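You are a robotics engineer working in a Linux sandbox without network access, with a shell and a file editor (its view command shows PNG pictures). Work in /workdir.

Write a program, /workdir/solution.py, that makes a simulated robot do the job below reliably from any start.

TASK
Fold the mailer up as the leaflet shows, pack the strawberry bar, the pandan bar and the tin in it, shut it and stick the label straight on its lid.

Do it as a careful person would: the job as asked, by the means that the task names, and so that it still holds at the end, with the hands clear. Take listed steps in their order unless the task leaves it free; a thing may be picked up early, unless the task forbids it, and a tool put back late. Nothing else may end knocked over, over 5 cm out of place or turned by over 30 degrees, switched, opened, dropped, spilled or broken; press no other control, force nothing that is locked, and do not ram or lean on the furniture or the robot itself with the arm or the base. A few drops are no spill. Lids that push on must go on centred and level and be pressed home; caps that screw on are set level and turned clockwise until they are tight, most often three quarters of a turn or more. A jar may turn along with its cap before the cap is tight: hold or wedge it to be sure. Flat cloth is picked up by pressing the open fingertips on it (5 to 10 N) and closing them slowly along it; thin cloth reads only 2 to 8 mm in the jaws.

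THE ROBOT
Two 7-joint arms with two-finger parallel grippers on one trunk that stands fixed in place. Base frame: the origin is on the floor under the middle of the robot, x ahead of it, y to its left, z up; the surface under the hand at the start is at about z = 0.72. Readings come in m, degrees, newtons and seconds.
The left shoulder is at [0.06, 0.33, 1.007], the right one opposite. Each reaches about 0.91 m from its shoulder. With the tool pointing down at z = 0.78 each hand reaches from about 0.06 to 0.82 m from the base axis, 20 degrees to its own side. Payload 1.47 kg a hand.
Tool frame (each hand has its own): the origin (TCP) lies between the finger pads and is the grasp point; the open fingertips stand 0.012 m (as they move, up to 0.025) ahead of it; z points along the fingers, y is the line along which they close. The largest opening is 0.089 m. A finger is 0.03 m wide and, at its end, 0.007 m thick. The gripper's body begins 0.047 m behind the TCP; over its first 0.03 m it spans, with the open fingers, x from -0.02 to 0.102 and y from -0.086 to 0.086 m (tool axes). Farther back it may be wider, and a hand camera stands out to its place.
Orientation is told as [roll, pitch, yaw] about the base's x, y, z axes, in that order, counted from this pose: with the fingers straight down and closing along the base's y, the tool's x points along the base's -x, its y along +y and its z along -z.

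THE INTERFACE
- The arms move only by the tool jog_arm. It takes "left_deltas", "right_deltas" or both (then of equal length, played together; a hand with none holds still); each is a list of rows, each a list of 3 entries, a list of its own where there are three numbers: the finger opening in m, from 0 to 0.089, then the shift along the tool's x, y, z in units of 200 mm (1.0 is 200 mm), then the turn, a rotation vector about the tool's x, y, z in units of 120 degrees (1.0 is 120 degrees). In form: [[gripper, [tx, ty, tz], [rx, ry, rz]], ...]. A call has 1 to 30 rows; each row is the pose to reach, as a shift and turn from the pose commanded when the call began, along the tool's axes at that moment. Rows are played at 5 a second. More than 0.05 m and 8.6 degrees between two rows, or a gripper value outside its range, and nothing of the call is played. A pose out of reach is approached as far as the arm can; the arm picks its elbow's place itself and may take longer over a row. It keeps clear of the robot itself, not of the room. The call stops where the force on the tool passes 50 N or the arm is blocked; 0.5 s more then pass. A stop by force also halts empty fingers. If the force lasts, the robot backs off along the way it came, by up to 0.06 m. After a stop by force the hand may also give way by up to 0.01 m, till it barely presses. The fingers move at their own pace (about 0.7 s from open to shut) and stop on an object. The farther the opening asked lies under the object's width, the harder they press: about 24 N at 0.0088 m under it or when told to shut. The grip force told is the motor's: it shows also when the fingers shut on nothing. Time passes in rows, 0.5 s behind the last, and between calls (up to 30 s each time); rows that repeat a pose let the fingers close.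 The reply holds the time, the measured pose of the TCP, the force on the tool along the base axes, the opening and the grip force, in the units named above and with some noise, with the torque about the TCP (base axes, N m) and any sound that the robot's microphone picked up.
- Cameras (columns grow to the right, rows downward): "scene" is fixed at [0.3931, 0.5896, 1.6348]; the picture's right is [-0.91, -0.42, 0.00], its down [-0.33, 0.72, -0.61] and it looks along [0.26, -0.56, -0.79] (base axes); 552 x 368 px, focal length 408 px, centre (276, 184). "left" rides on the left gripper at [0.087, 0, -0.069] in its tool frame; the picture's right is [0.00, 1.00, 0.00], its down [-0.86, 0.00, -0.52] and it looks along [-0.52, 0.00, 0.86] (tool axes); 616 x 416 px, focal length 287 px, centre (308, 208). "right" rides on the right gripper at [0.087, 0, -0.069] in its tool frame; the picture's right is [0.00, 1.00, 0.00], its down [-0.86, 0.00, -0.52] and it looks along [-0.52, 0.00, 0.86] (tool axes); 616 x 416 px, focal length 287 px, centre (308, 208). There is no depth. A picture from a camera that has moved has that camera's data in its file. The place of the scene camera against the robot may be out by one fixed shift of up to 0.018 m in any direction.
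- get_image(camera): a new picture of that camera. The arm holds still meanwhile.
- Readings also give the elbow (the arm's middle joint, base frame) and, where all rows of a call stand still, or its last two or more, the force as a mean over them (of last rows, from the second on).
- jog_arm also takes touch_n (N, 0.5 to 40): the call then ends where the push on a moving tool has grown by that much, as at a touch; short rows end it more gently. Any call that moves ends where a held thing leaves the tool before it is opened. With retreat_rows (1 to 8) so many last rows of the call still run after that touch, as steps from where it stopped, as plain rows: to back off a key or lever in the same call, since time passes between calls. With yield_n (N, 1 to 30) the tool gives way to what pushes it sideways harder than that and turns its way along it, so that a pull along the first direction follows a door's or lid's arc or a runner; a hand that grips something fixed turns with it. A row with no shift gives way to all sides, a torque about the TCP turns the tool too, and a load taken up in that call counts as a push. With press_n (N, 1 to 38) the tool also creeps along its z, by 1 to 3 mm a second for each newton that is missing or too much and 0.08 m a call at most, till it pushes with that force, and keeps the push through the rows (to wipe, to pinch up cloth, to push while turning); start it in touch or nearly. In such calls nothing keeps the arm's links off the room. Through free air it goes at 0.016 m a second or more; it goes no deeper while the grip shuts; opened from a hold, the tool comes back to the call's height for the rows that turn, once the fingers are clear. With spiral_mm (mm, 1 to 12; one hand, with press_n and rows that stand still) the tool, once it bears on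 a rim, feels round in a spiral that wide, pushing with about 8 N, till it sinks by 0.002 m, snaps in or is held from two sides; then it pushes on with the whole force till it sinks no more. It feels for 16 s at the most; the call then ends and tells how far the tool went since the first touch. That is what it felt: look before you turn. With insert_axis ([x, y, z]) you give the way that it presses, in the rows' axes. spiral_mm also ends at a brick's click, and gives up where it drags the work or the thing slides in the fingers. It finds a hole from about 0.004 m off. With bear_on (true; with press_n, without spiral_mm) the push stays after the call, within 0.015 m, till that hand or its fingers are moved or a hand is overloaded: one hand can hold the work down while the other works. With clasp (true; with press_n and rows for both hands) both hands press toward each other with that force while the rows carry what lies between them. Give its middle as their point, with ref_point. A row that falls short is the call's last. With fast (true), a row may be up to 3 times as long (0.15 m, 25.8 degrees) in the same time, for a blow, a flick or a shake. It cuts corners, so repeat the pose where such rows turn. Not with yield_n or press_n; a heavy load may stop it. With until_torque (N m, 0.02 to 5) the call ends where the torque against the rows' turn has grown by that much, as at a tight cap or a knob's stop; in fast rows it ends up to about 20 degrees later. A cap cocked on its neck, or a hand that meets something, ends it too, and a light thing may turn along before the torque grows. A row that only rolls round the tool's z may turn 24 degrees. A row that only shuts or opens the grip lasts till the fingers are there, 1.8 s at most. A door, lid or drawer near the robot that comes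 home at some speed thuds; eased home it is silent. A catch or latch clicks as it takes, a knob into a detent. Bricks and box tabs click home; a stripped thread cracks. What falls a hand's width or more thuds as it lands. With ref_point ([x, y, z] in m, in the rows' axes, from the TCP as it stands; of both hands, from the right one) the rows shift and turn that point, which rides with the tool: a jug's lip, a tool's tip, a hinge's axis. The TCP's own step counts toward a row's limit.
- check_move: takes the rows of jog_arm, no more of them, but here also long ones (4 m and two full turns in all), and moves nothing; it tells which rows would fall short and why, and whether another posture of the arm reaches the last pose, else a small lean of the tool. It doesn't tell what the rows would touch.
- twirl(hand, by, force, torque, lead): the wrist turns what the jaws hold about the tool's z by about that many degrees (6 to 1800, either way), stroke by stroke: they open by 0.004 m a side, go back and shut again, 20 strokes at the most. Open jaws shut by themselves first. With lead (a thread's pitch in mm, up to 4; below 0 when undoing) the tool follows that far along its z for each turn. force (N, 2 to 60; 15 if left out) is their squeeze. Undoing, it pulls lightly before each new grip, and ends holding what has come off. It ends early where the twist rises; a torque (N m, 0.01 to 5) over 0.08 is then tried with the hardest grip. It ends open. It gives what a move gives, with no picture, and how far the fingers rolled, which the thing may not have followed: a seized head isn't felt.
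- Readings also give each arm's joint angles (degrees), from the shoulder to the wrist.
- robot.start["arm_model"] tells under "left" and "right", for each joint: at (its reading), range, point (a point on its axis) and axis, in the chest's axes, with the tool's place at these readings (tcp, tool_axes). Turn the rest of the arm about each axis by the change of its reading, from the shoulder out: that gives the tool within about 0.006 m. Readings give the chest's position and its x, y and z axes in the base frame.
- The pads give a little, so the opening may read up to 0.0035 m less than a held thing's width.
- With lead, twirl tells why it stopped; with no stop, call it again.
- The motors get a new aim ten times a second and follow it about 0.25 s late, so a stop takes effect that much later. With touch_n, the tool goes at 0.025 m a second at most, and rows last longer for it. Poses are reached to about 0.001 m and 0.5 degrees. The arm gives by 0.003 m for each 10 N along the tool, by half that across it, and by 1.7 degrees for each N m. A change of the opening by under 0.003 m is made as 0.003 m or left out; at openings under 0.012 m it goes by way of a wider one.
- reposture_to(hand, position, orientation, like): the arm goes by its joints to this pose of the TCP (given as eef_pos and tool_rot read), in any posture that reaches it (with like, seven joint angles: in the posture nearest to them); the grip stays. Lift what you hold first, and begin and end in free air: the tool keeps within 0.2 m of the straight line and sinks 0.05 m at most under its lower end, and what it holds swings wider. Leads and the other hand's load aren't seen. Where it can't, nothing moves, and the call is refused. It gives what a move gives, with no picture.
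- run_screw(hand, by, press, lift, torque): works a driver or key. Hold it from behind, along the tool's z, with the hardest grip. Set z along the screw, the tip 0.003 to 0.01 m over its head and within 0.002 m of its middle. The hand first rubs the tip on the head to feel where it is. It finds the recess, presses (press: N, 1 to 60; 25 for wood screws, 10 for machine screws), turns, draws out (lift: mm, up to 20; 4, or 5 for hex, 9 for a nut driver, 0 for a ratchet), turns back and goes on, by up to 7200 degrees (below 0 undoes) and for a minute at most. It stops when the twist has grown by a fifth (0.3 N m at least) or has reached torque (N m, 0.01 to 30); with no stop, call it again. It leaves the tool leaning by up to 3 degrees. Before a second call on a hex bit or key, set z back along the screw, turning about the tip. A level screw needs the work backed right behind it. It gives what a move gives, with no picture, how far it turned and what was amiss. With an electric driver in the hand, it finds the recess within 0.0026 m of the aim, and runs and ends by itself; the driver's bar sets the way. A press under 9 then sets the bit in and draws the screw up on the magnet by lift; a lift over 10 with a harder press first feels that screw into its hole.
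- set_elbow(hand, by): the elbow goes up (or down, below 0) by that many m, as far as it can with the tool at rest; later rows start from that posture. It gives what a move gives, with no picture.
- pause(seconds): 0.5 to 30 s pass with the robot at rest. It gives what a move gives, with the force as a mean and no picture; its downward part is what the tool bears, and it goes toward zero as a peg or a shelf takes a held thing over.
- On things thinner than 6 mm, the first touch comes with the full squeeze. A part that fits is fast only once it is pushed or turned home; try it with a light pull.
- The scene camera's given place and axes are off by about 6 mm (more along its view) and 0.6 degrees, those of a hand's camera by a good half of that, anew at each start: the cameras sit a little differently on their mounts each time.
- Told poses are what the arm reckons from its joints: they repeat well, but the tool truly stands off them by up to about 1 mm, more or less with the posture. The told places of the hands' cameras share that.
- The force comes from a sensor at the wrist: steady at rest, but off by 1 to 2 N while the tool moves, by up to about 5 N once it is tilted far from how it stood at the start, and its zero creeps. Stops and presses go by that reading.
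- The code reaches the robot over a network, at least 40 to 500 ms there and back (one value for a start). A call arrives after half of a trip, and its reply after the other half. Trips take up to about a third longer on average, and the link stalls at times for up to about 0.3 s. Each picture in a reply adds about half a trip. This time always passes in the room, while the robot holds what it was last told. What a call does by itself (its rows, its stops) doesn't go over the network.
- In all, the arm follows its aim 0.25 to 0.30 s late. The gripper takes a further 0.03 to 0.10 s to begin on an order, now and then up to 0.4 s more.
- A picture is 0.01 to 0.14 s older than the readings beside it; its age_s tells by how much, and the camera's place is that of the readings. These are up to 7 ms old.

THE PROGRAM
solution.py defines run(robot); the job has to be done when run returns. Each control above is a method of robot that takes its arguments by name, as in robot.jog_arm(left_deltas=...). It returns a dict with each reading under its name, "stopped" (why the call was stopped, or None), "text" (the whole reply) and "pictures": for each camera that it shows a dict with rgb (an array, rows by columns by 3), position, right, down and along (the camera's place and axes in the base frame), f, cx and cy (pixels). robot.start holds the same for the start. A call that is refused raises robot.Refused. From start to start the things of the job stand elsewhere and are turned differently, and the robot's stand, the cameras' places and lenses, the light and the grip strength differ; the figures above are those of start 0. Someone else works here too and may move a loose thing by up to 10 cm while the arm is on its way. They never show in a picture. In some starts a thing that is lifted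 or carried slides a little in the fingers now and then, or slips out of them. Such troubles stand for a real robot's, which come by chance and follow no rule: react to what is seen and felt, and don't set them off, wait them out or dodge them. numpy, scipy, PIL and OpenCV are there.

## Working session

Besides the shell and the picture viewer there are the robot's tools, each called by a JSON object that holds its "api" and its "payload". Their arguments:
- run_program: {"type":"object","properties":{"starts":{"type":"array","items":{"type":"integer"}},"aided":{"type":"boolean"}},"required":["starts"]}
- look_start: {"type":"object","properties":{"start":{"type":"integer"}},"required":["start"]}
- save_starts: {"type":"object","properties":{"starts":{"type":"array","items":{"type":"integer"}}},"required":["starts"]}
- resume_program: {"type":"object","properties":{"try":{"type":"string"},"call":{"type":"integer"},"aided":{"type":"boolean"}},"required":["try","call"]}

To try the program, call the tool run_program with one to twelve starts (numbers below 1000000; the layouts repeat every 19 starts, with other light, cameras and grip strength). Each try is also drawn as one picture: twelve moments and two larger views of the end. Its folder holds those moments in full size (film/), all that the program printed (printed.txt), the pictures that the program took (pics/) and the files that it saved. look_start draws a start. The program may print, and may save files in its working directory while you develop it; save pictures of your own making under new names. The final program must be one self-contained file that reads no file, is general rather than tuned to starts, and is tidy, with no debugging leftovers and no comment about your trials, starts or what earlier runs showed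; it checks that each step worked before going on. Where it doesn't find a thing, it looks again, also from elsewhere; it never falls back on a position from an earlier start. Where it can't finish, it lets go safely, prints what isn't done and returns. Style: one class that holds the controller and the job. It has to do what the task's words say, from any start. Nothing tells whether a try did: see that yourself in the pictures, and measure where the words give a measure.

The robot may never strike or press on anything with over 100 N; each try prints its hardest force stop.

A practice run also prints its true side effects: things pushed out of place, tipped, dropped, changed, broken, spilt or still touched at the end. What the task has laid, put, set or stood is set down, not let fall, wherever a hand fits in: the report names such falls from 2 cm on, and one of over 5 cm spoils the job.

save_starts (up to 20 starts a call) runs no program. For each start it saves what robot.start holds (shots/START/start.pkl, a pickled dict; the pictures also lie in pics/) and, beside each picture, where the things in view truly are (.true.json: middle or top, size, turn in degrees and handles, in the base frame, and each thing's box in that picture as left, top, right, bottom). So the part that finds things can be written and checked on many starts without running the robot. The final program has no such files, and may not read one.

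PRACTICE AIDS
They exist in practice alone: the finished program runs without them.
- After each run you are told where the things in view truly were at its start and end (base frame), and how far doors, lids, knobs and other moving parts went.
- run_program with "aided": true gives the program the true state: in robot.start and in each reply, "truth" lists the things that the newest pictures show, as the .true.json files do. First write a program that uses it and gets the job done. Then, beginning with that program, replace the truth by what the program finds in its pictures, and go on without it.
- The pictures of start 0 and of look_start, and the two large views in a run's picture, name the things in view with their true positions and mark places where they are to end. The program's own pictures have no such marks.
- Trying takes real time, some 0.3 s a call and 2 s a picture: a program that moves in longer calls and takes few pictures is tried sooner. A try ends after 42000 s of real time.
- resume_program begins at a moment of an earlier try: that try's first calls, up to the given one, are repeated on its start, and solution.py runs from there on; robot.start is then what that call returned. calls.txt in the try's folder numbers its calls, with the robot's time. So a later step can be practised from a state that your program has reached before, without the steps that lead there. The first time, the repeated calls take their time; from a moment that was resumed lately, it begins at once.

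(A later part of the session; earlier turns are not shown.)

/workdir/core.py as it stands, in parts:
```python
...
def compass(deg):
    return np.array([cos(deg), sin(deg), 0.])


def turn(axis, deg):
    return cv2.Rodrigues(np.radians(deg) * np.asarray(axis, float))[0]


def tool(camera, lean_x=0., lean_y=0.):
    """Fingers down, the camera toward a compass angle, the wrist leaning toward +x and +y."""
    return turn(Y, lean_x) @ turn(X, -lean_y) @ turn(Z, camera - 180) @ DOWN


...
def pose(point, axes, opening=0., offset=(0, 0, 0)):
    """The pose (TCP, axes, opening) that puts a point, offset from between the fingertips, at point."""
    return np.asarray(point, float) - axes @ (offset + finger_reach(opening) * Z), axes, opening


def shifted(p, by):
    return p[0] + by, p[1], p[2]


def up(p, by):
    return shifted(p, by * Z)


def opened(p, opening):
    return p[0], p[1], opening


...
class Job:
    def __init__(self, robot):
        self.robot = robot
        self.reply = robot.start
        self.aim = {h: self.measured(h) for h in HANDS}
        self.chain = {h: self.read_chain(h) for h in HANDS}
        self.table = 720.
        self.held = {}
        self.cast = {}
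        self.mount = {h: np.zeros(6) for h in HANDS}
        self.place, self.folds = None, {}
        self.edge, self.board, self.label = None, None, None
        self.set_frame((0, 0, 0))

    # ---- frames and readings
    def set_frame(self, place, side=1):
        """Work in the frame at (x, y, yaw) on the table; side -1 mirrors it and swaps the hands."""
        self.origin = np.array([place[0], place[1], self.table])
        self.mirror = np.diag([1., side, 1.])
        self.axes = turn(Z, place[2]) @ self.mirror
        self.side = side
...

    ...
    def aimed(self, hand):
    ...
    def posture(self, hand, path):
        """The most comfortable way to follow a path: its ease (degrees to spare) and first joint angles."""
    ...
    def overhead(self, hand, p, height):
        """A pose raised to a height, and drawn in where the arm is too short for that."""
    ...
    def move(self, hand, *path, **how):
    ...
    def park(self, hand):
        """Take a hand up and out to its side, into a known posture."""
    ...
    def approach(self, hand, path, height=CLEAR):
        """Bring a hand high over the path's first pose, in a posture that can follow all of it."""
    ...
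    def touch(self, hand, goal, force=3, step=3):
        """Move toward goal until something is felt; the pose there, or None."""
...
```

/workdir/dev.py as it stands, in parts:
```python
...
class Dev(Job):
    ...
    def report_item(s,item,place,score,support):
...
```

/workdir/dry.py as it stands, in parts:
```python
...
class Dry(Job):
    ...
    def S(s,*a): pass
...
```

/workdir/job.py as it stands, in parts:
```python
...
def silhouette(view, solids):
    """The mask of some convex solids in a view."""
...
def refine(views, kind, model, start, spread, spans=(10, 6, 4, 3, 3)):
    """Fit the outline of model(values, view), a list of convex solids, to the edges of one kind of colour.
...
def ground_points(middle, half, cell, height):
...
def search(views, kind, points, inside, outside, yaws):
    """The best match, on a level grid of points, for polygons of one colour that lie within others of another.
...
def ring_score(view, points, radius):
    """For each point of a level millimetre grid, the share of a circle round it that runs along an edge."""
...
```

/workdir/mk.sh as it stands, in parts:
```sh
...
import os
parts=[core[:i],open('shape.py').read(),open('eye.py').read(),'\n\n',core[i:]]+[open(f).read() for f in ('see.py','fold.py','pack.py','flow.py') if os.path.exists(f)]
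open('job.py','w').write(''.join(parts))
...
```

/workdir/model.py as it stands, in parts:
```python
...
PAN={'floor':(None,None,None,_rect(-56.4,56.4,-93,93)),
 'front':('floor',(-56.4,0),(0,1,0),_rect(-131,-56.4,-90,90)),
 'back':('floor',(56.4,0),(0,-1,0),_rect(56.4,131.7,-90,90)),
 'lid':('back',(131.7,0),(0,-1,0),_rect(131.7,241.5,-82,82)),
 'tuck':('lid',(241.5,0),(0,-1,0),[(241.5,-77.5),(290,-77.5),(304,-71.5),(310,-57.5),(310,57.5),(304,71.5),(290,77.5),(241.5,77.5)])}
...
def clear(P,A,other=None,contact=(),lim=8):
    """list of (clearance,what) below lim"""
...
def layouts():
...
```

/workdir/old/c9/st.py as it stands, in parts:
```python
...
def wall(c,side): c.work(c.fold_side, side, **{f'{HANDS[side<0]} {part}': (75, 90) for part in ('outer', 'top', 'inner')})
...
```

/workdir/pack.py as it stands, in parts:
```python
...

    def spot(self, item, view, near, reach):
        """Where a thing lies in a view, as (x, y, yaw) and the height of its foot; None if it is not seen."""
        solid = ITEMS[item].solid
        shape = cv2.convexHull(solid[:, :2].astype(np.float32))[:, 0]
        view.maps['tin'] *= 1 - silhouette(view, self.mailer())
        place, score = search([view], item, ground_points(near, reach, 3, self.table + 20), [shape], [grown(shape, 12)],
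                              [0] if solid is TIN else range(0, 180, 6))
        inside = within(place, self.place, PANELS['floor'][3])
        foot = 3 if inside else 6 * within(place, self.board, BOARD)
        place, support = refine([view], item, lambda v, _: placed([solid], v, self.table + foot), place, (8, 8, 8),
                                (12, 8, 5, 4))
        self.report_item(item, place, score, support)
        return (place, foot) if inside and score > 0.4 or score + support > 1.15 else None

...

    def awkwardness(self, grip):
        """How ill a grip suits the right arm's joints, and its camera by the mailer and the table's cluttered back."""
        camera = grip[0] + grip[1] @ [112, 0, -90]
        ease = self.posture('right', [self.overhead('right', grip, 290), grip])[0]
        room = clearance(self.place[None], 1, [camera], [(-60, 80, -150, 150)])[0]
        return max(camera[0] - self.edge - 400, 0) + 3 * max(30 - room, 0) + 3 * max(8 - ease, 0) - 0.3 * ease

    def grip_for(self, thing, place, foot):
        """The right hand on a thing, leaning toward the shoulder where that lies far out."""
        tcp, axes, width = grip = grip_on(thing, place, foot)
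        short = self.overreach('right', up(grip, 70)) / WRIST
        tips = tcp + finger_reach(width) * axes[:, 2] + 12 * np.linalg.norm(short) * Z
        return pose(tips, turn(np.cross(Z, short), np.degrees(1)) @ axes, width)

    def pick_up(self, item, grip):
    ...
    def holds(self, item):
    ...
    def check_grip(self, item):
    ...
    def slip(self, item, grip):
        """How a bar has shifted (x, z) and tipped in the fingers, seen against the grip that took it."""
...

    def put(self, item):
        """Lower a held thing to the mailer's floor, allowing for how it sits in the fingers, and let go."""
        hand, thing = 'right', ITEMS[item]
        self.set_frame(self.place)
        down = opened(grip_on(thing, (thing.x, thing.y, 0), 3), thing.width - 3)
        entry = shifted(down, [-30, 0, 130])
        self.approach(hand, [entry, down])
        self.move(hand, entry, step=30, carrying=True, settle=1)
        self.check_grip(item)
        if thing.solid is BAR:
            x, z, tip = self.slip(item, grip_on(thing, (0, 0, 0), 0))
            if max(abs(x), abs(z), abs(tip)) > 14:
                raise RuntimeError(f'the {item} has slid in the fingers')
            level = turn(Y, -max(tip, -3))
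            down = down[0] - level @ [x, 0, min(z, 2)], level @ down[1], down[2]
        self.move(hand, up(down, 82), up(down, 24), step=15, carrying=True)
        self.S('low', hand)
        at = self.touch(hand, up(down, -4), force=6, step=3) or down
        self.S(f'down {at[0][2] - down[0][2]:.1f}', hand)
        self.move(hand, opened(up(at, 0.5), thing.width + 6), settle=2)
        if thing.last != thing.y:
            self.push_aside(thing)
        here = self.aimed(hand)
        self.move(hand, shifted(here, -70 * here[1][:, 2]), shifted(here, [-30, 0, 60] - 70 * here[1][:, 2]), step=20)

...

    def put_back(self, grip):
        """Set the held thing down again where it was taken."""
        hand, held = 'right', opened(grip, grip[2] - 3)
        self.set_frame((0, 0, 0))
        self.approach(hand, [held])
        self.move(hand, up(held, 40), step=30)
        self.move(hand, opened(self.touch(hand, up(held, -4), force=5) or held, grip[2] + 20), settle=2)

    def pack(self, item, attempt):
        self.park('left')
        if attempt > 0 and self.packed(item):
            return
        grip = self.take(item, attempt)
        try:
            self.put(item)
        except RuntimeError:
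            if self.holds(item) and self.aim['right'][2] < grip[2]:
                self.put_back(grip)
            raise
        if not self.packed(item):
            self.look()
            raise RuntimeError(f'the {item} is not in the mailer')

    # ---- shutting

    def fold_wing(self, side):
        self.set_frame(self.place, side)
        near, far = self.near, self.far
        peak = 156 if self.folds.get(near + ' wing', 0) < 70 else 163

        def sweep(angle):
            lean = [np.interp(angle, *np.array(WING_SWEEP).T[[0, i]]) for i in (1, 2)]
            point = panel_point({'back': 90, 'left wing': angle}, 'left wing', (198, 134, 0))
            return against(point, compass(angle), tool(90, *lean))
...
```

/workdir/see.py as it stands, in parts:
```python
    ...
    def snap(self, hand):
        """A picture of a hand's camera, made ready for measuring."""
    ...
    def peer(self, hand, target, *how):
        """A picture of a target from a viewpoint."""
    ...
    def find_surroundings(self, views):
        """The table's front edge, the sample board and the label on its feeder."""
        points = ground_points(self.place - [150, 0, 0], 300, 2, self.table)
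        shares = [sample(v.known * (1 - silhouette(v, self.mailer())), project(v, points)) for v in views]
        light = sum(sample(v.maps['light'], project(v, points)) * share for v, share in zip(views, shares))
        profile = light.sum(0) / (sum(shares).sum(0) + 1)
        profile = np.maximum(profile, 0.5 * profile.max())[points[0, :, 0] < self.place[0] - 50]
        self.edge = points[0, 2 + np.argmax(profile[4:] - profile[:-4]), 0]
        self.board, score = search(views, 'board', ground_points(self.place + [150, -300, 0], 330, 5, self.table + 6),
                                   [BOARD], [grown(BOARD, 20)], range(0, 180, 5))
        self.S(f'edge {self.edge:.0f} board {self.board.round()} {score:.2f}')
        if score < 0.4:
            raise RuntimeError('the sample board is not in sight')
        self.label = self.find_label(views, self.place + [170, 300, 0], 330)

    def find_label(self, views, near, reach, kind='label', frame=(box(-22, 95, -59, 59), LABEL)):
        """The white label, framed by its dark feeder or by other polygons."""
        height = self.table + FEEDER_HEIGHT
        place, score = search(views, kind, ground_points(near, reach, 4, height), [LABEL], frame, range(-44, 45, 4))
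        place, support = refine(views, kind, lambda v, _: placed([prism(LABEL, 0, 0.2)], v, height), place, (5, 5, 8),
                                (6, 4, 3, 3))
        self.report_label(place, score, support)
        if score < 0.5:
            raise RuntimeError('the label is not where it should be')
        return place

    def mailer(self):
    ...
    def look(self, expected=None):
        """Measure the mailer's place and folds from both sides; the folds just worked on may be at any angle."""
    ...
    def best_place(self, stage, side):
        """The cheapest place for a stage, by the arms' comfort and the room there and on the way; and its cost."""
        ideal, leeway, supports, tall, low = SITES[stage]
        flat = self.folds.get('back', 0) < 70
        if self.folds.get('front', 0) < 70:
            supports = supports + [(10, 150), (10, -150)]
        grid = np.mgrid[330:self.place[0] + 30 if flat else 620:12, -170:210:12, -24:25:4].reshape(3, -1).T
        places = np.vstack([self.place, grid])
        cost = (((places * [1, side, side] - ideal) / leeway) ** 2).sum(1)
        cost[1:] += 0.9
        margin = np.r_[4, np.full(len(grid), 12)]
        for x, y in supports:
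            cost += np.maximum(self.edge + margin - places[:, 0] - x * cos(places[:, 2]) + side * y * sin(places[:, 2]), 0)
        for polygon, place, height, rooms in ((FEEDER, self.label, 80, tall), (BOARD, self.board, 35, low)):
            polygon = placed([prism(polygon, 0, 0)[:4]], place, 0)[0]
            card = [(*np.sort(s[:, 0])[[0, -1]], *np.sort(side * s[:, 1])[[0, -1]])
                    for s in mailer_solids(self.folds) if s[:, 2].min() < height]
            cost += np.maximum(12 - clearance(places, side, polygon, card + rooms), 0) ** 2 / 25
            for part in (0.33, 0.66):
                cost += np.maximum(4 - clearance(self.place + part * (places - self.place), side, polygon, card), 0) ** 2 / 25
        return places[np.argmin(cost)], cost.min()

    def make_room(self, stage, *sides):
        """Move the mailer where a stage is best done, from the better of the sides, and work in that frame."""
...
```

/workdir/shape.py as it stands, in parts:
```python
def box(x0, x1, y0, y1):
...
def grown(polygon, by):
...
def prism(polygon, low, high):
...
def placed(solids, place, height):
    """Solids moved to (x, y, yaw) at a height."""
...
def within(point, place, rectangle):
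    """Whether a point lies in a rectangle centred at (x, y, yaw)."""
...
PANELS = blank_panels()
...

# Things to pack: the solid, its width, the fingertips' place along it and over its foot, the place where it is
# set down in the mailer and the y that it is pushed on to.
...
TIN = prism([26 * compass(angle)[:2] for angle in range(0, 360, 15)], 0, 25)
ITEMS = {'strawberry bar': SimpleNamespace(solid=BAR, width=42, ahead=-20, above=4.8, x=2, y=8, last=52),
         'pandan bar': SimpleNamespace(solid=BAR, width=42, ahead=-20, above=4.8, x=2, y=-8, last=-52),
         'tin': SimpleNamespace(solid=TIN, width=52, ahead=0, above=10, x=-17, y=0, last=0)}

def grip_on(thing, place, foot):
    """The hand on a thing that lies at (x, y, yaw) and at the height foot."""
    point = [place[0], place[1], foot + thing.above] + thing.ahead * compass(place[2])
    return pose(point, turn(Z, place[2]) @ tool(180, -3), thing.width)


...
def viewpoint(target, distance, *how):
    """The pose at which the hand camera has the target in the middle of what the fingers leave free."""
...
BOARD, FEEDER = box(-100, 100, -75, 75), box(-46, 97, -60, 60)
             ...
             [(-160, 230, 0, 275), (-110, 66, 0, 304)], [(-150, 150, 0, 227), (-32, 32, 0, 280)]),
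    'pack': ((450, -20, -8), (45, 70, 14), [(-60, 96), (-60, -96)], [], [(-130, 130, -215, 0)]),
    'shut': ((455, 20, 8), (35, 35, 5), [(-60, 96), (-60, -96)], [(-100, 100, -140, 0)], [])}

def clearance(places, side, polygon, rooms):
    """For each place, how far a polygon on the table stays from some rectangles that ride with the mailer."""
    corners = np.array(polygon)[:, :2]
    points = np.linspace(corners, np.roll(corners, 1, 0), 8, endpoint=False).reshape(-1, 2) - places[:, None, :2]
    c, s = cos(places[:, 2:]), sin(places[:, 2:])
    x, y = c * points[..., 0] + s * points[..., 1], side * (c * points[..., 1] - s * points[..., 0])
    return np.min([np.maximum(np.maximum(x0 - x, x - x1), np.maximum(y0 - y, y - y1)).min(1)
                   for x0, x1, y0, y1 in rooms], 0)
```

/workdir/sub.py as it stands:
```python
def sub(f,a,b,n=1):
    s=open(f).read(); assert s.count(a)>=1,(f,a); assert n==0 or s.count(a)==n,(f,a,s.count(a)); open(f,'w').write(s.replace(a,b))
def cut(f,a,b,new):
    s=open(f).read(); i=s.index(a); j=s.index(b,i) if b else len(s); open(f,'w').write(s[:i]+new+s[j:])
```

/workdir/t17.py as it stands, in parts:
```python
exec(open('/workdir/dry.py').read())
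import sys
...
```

View /workdir/v/a.png

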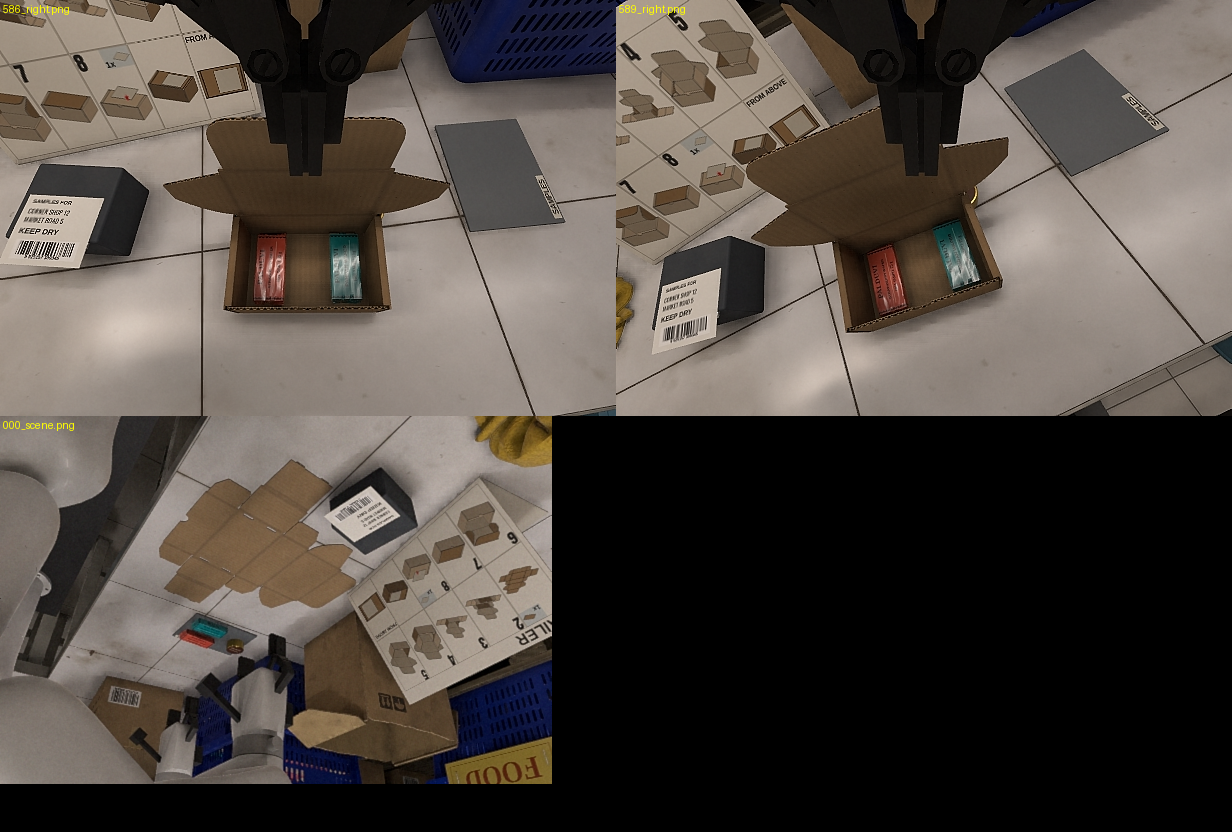

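```bash
cd /workdir && python3 - <<'E'
exec(open('sub.py').read())
cut('shape.py','# Things to pack','def grip_on','''# Things to pack: the solid, its width, the fingertips' place along it and over its foot, and its x in the mailer.
BAR = np.vstack([prism(box(-49.5, 49.5, -21, 21), 9, 9), prism(box(-45.3, 45.3, -18.5, 18.5), 0.5, 19)])
TIN = prism([26 * compass(angle)[:2] for angle in range(0, 360, 15)], 0, 25)
WAFER = SimpleNamespace(solid=BAR, width=42, ahead=-20, above=4.8, x=1)
ITEMS = {'strawberry bar': WAFER, 'pandan bar': WAFER,
         'tin': SimpleNamespace(solid=TIN, width=52, ahead=0, above=10, x=-17)}
# How far from the mailer's middle a bar is set down, and how far it is pushed on toward a side wall.
BAR_SET, BAR_HOME = 8., 55.


''')
sub('shape.py',"'pack': ((450, -20, -8), (45, 70, 14), [(-60, 96), (-60, -96)], [],","'pack': ((450, -20, -8), (45, 70, 14), [(-60, 96), (-60, -96), (-30, -220)], [],")
sub('shape.py',"\n\n\ndef clearance(","\nPICKING_ROOM = (-125, 125, -210, 210)\n\n\ndef clearance(")
sub('core.py',"        self.edge, self.board, self.label = None, None, None\n","        self.edge, self.board, self.label = None, None, None\n        self.loose, self.bar_sides = [], {}\n")
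sub('see.py','''        for polygon, place, height, rooms in ((FEEDER, self.label, 80, tall), (BOARD, self.board, 35, low)):
            polygon = placed([prism(polygon, 0, 0)[:4]], place, 0)[0]
''','''        feeder, board = (placed([prism(p, 0, 0)[:4]], at, 0)[0] for p, at in ((FEEDER, self.label), (BOARD, self.board)))
        for polygon, height, rooms in [(feeder, 80, tall), (board, 35, low)] + [(p, 35, [PICKING_ROOM]) for p in self.loose]:
''')
sub('see.py',"        if score < 0.5:\n            raise RuntimeError('the label","        if score < 0.4:\n            raise RuntimeError('the label")
cut('pack.py',"    def spot(","    def awkwardness(",'''    def glimpses(self, *ways):
        """The right camera's pictures from those viewpoints that its arm can take."""
        for how in ways:
            if self.posture('right', [viewpoint(*how)])[1] is not None:
                yield self.peer('right', *how)

    def in_mailer(self, place):
        return within(place, self.place, PANELS['floor'][3])

    def foot(self, place):
        """The height of what a thing lies on."""
        return 3 if self.in_mailer(place) else 6 * within(place, self.board, BOARD)

    def spot(self, item, view, near, reach):
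        """Where a thing lies in a view, as (x, y, yaw); None if it is not seen."""
        solid = ITEMS[item].solid
        shape = cv2.convexHull(solid[:, :2].astype(np.float32))[:, 0]
        view.maps['tin'] *= 1 - silhouette(view, self.mailer())
        place, score = search([view], item, ground_points(near, reach, 3, self.table + 20), [shape], [grown(shape, 12)],
                              [0] if solid is TIN else range(0, 180, 6))
        height = self.table + self.foot(place)
        place, support = refine([view], item, lambda v, _: placed([solid], v, height), place, (8, 8, 8), (12, 8, 5, 4))
        self.report_item(item, place, score, support)
        return place if self.in_mailer(place) and score > 0.4 or score + support > 1.15 else None

    def spot_rim(self, view):
        """Where the tin lies in the mailer, or None: it is as brown as the card, and is told by its rim."""
        points = ground_points(self.place, 110, 1, self.table + 28)
        score = ring_score(view, points, 25)[45:-45, 45:-45]
        self.S(f'ring {score.max():.2f}')
        return points[45:-45, 45:-45].reshape(-1, 3)[score.argmax()] if score.max() > 0.47 else None

    def packed_at(self, item):
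        """How far to the left of the mailer's middle a thing lies in it; None if it is not seen there."""
        self.set_frame(self.place)
        for view in self.glimpses(((0, 0, 0), 430, 180, 8, 0), ((0, 0, 0), 430, 160, 4, -12)):
            place = self.spot_rim(view) if item == 'tin' else self.spot(item, view, self.place, 90)
            if place is not None and self.in_mailer(place):
                return (place - self.place)[:2] @ self.axes[:2, 1]
        return None

    def find(self, item, attempt):
        """Look for a thing on the board and then, from several sides, between it and the mailer."""
        self.set_frame((0, 0, 0))
        for part, camera in ((0, 165), (0.5, -100), (0.5, -140), (1, -60), (0, -110)):
            middle = self.board + part * (self.place - self.board)
            for view in self.glimpses(((*middle[:2], 0), 430, camera - 10 * attempt, 0, -8)):
                place = self.spot(item, view, middle, 250)
                if place is not None and not self.in_mailer(place):
                    return place
        raise RuntimeError(f'the {item} is not in sight')

    def take(self, item, attempt):
        """Find a thing, look again from just over it until it lies where it was expected, and pick it up."""
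        hand, thing = 'right', ITEMS[item]
        place, grip = self.find(item, attempt), None
        for _ in range(5):
            if place is None or self.in_mailer(place):
                break
            yaws = self.board[2] + np.arange(0, 360, 90) if thing.solid is TIN else place[2] + np.array([0, 180])
            grips = [self.grip_for(thing, (*place[:2], yaw)) for yaw in yaws]
            for option in grips:
                if grip and np.linalg.norm(option[0] - grip[0]) < 15 and option[1][:, 0] @ grip[1][:, 0] > 0.95:
                    self.pick_up(item, option)
                    return option
            self.keep_clear_of(placed([thing.solid], place, 0))
            grip = min(grips, key=self.awkwardness)
            self.approach(hand, [grip], 290)
            self.move(hand, opened(up(grip, 70), thing.width + 24), step=35)
            place = self.spot(item, self.snap(hand), place, 150)
        raise RuntimeError(f'the {item} is not where it was seen')

    def keep_clear_of(self, solids):
        """Move the mailer off from a thing that lies too near it for the hand."""
        if clearance(self.place[None], 1, solids[0], [PICKING_ROOM])[0] < -8:
            self.loose = solids
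            try:
                self.make_room('pack', 1)
            finally:
                self.loose = []
            self.park('left')
            self.set_frame((0, 0, 0))

''')
sub('pack.py','''    def grip_for(self, thing, place, foot):''','''    def grip_for(self, thing, place):''')
sub('pack.py','''grip = grip_on(thing, place, foot)
        short''','''grip = grip_on(thing, place, self.foot(place))
        short''')
cut('pack.py',"    def put(self","    def put_back(",'''    def put(self, item, way):
        """Bring a held thing in over the side wall, allowing for how it sits in the fingers, and set it down."""
        hand, thing = 'right', ITEMS[item]
        self.set_frame(self.place)
        down = opened(grip_on(thing, (thing.x, way * BAR_SET, 0), 3), thing.width - 3)
        gate = shifted(down, [-12, -220 - way * BAR_SET, 88])
        self.approach(hand, [gate, up(down, 88), down])
        self.move(hand, gate, carrying=True, settle=1)
        self.check_grip(item)
        if thing.solid is BAR:
            x, z, tip = self.slip(item, grip_on(thing, (0, 0, 0), 0))
            if max(abs(x), abs(z), abs(tip)) > 14:
                raise RuntimeError(f'the {item} has slid in the fingers')
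            level = turn(Y, -max(tip, -3))
            down = down[0] - level @ [x, 0, min(z, 2)], level @ down[1], down[2]
        self.move(hand, shifted(down, [-4, -170, 88]), shifted(down, [-4, 0, 88]), up(down, 72), up(down, 24), step=24,
                  carrying=True, settle=1)
        self.S('low', hand)
        at = self.touch(hand, up(down, -4), force=6, step=3) or down
        self.S(f'down {at[0][2] - down[0][2]:.1f}', hand)
        self.move(hand, opened(up(at, 0.5), thing.width + 6), settle=2)
        if way:
            self.push_astride(way)
        self.back_out()

    def back_out(self):
        here = self.aimed('right')
        self.move('right', shifted(here, -70 * here[1][:, 2]), shifted(here, [-30, 0, 60] - 70 * here[1][:, 2]), step=20)

    def push_astride(self, way):
        """With the fingers still astride a bar, push it to its side wall; the hand rolls to clear that wall."""
        opening = WAFER.width + 6
        path = [pose([-2, way * (BAR_SET + part * (BAR_HOME - BAR_SET) - WAFER.width / 2 - 2 * (part == 0)), 13],
                     tool(180, -7, -way * 31 * part ** 0.7), opening, (0, -way * opening / 2, 0))
                for part in np.linspace(0, 1, 7)]
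        self.move('right', *path, step=8, angle=5, settle=2)
        self.S('pushed', 'right')
        self.move('right', shifted(path[-1], [0, -2 * way, 3]))

    def push_home(self, y, way):
        """Push a bar that lies short of its side wall on with closed fingertips."""
        start, end = (pose([-4, at - way * WAFER.width / 2, 12], tool(180, -7), 0, (0, way * 7, 0))
                      for at in (y - 4 * way, way * BAR_HOME))
        self.approach('right', [shifted(start, [-30, 0, 130]), start])
        self.move('right', shifted(start, [-30, 0, 130]), up(start, 80), up(start, 25))
        if self.touch('right', start, force=6):
            raise RuntimeError('there is no room for the fingers beside the bar')
        self.move('right', end, step=8, settle=2)
        self.move('right', shifted(end, [0, -3 * way, 0]))
        self.back_out()

''')
cut('pack.py',"    def pack(self","    # ---- shutting",'''    def pack(self, item, attempt):
        """The bars go along the side walls and the tin between them."""
        way = 0 if item == 'tin' else -sum(self.bar_sides.values()) or 1
        self.park('left')
        y = self.packed_at(item) if attempt else None
        if y is None:
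            grip = self.take(item, attempt)
            try:
                self.put(item, way)
            except RuntimeError:
                if self.holds(item) and self.aim['right'][2] < grip[2]:
                    self.put_back(grip)
                raise
            y = self.packed_at(item)
        if y is None:
            self.look()
            raise RuntimeError(f'the {item} is not in the mailer')
        if way and not self.bar_sides:
            way = np.sign(y)
        if way and way * y < BAR_HOME - 7:
            self.push_home(y, way)
            raise RuntimeError(f'the {item} was not in its place')
        self.bar_sides[item] = way

''')
E
./mk.sh "survey end"; cat > t28.py <<'E'
exec(open('/workdir/dry.py').read())
c=Dry(); c.place=np.array([450,0,0.]); c.check_grip=lambda *a:0; c.slip=lambda *a:(0,0,0); c.touch=lambda h,g,**k:(c.move(h,g) and None)
A={k:90 for k in PAN if k not in('floor','lid','tuck','Lw','Rw')}
for item,way in (('strawberry bar',1),('pandan bar',-1),('tin',0),('home',1),('home',-1)):
    c.rec=[]; c.paths=[]
    c.push_home(-0*way,way) if item=='home' else c.put(item,way)
    worst={}
    for h,p in c.rec:
        for d,w in clear(p,A,lim=7):
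            if 'floor' not in w and 'table' not in w: worst[w]=min(worst.get(w,99),d)
    print(item,way,worst,[round(c.posture(h,p)[0]) for h,p in c.paths])
import pickle
for i,T in layouts().items():
    if i not in(1,3,7,13,16): continue
    m=T['mailer']; c.edge={16:381}.get(i,231)
    c.board=np.array([*(np.mean([T[n]['centre'][:2] for n in ITEMS],0)*1000),T['pandan bar']['yaw']]); c.label=np.array([*(1000*np.array(T['label']['centre'][:2])),T['label']['yaw']+90])
    c.folds={k:90 for k in PANELS if k not in('floor','lid','tuck') and 'wing' not in k}; c.place=np.array([max(450,c.edge+85),30.,0]); c.loose=[]; P=c.place=c.best_place('pack',1)[0]; c.set_frame(P)
    down=grip_on(WAFER,(1,0,0),3); print(i,P,'gate ease',round(c.posture('right',[c.overhead('right',shifted(down,[-12,-220,88]),330),shifted(down,[-12,-220,88]),down])[0]),'views',[round(c.posture('right',[viewpoint(*h)])[0]) for h in(((0,0,0),430,180,8,0),((0,0,0),430,160,4,-12))],end=' ')
    c.set_frame((0,0,0)); print([round(c.posture('right',[viewpoint((*(c.board+part*(P-c.board))[:2],0),430,cam-10,0,-8)])[0]) for part,cam in ((0,165),(0.5,-100),(0.5,-140),(1,-60),(0,-110))])
    for off in ((0,-125),(85,-90),(90,0),(0,-220)):
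        at=P+[*(turn(Z,P[2])[:2,:2]@off),0]; c.loose=placed([TIN],at,0); q,cost=c.best_place('pack',1); print('   ',off,q,round(cost,1),round(clearance(q[None],1,c.loose[0],[PICKING_ROOM])[0]),end='')
    print()
E
python3 t28.py
```

```text
strawberry bar 1 {'palm/front': 4, 'knu+/Li': 6, 'knu+/Lt': 6, 'body/front': 7, 'tip+/Li': 4} [18]
pandan bar -1 {'palm/front': 4, 'knu-/Ri': 6, 'knu-/Rt': 6, 'body/front': 7, 'tip-/Ri': 4} [18]
tin 0 {'palm/front': 6} [18]
home 1 {'knu-/Ri': 3, 'knu-/Rt': 3, 'knu-/Rfe': 6, 'palm/Rt': 3} [38]
home -1 {'knu+/Li': 3, 'knu+/Lt': 3, 'knu+/Lfe': 6, 'palm/Lt': 3} [39]
1 [450.  10.  -4.] gate ease 26 views [37, 39] [34, 40, 28, 40, 40]
    (0, -125) [426. 130.   4.] 6.8 9    (85, -90) [390.  22. -16.] 3.4 12    (90, 0) [378.  -2.  -4.] 3.8 10    (0, -220) [474.  34.  -8.] 1.9 11
3 [450.  30.   0.] gate ease 21 views [35, 39] [34, 40, 27, 40, 40]
    (0, -125) [438. 154.  -4.] 8.1 12    (85, -90) [390.  22. -16.] 3.4 11    (90, 0) [378. -14.   0.] 3.8 11    (0, -220) [462.  58.  -8.] 2.2 11
7 [390.  10. -20.] gate ease 12 views [40, 39] [34, 40, 28, 40, 40]
    (0, -125) [474. 118. -12.] 5.2 11    (85, -90) [462. 142.  -8.] 6.4 10    (90, 0) [330.  70. -12.] 10.0 9    (0, -220) [402.  46. -20.] 3.7 22
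13 [366. -14. -12.] gate ease 8 views [40, 39] [37, 40, 27, 40, 40]
    (0, -125) [390. 106. -20.] 7.1 9    (85, -90) [402. 154. -20.] 9.0 12    (90, 0) [366. 166. -24.] 12.9 10    (0, -220) [366.  22. -20.] 5.5 16
16 [466.  30.   0.] gate ease 17 views [34, 39] [26, 40, 20, 40, 13]
    (0, -125) [462. 154.  -4.] 7.2 12    (85, -90) [462. 190.   0.] 10.3 14    (90, 0) [ 462. -170.   20.] 31.3 6    (0, -220) [462.  58.  -4.] 2.3 11
```

```bash
cd /workdir && cat lk.py; ls runs/071_start58/look_*.pkl | xargs -n1 basename | tr '\n' ' '
```

```text
exec(open('/workdir/job.py').read())
import glob,pickle,sys,time
np.set_printoptions(suppress=True,linewidth=200,precision=1)
SHORT=lambda n:n.replace('mailer ','').replace(' wall','').replace('left ','L').replace('right ','R').replace(' ','').replace('backear','be').replace('frontear','fe').replace('lidwing','w').replace('wing','w').replace('outer','o').replace('inner','i').replace('flap','')
def load(f):
    d=pickle.load(open(f,'rb')); V=[]
    for v in d['views']:
        rgb=cv2.imdecode(v['png'],1)
        V.append(SimpleNamespace(**{k:v[k] for k in('hand','place','axes','focal','centre')},known=v['known'].astype(np.float32),rgb=rgb,maps=colour_maps(rgb,v['cast'])))
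    d['V']=V; d['tr']={SHORT(n):t['now'] for n,t in d['T'].items() if 'now' in t}
    m=d['T'].get('mailer'); d['tp']=m and np.array([1000*m['centre'][0],1000*m['centre'][1],(m['yaw']+180)%180-90])
    return d
def files(pat): return sorted(glob.glob(f'/workdir/runs/{pat}*/look_*.pkl'),key=lambda f:(f.split('look_')[0],int(f.split('look_')[1][:-4])))
def draw(V,place,folds,out,k=1):
    ims=[]
    for v in V:
        im=cv2.resize(v.rgb,None,fx=k,fy=k).copy()
        for s in placed(mailer_solids(folds),place,720):
            h=cv2.convexHull((8*(k*project(v,s)-.5)).astype(np.int32)); cv2.polylines(im,[h],True,(0,0,255),1,cv2.LINE_AA,3)
        ims.append(im)
    cv2.imwrite(out,np.hstack(ims)[...,::-1])
look_117.pkl look_144.pkl look_180.pkl look_205.pkl look_220.pkl look_249.pkl look_264.pkl look_315.pkl look_330.pkl look_362.pkl look_416.pkl look_431.pkl look_518.pkl look_533.pkl look_554.pkl look_575.pkl look_61.pkl look_612.pkl look_91.pkl 
```

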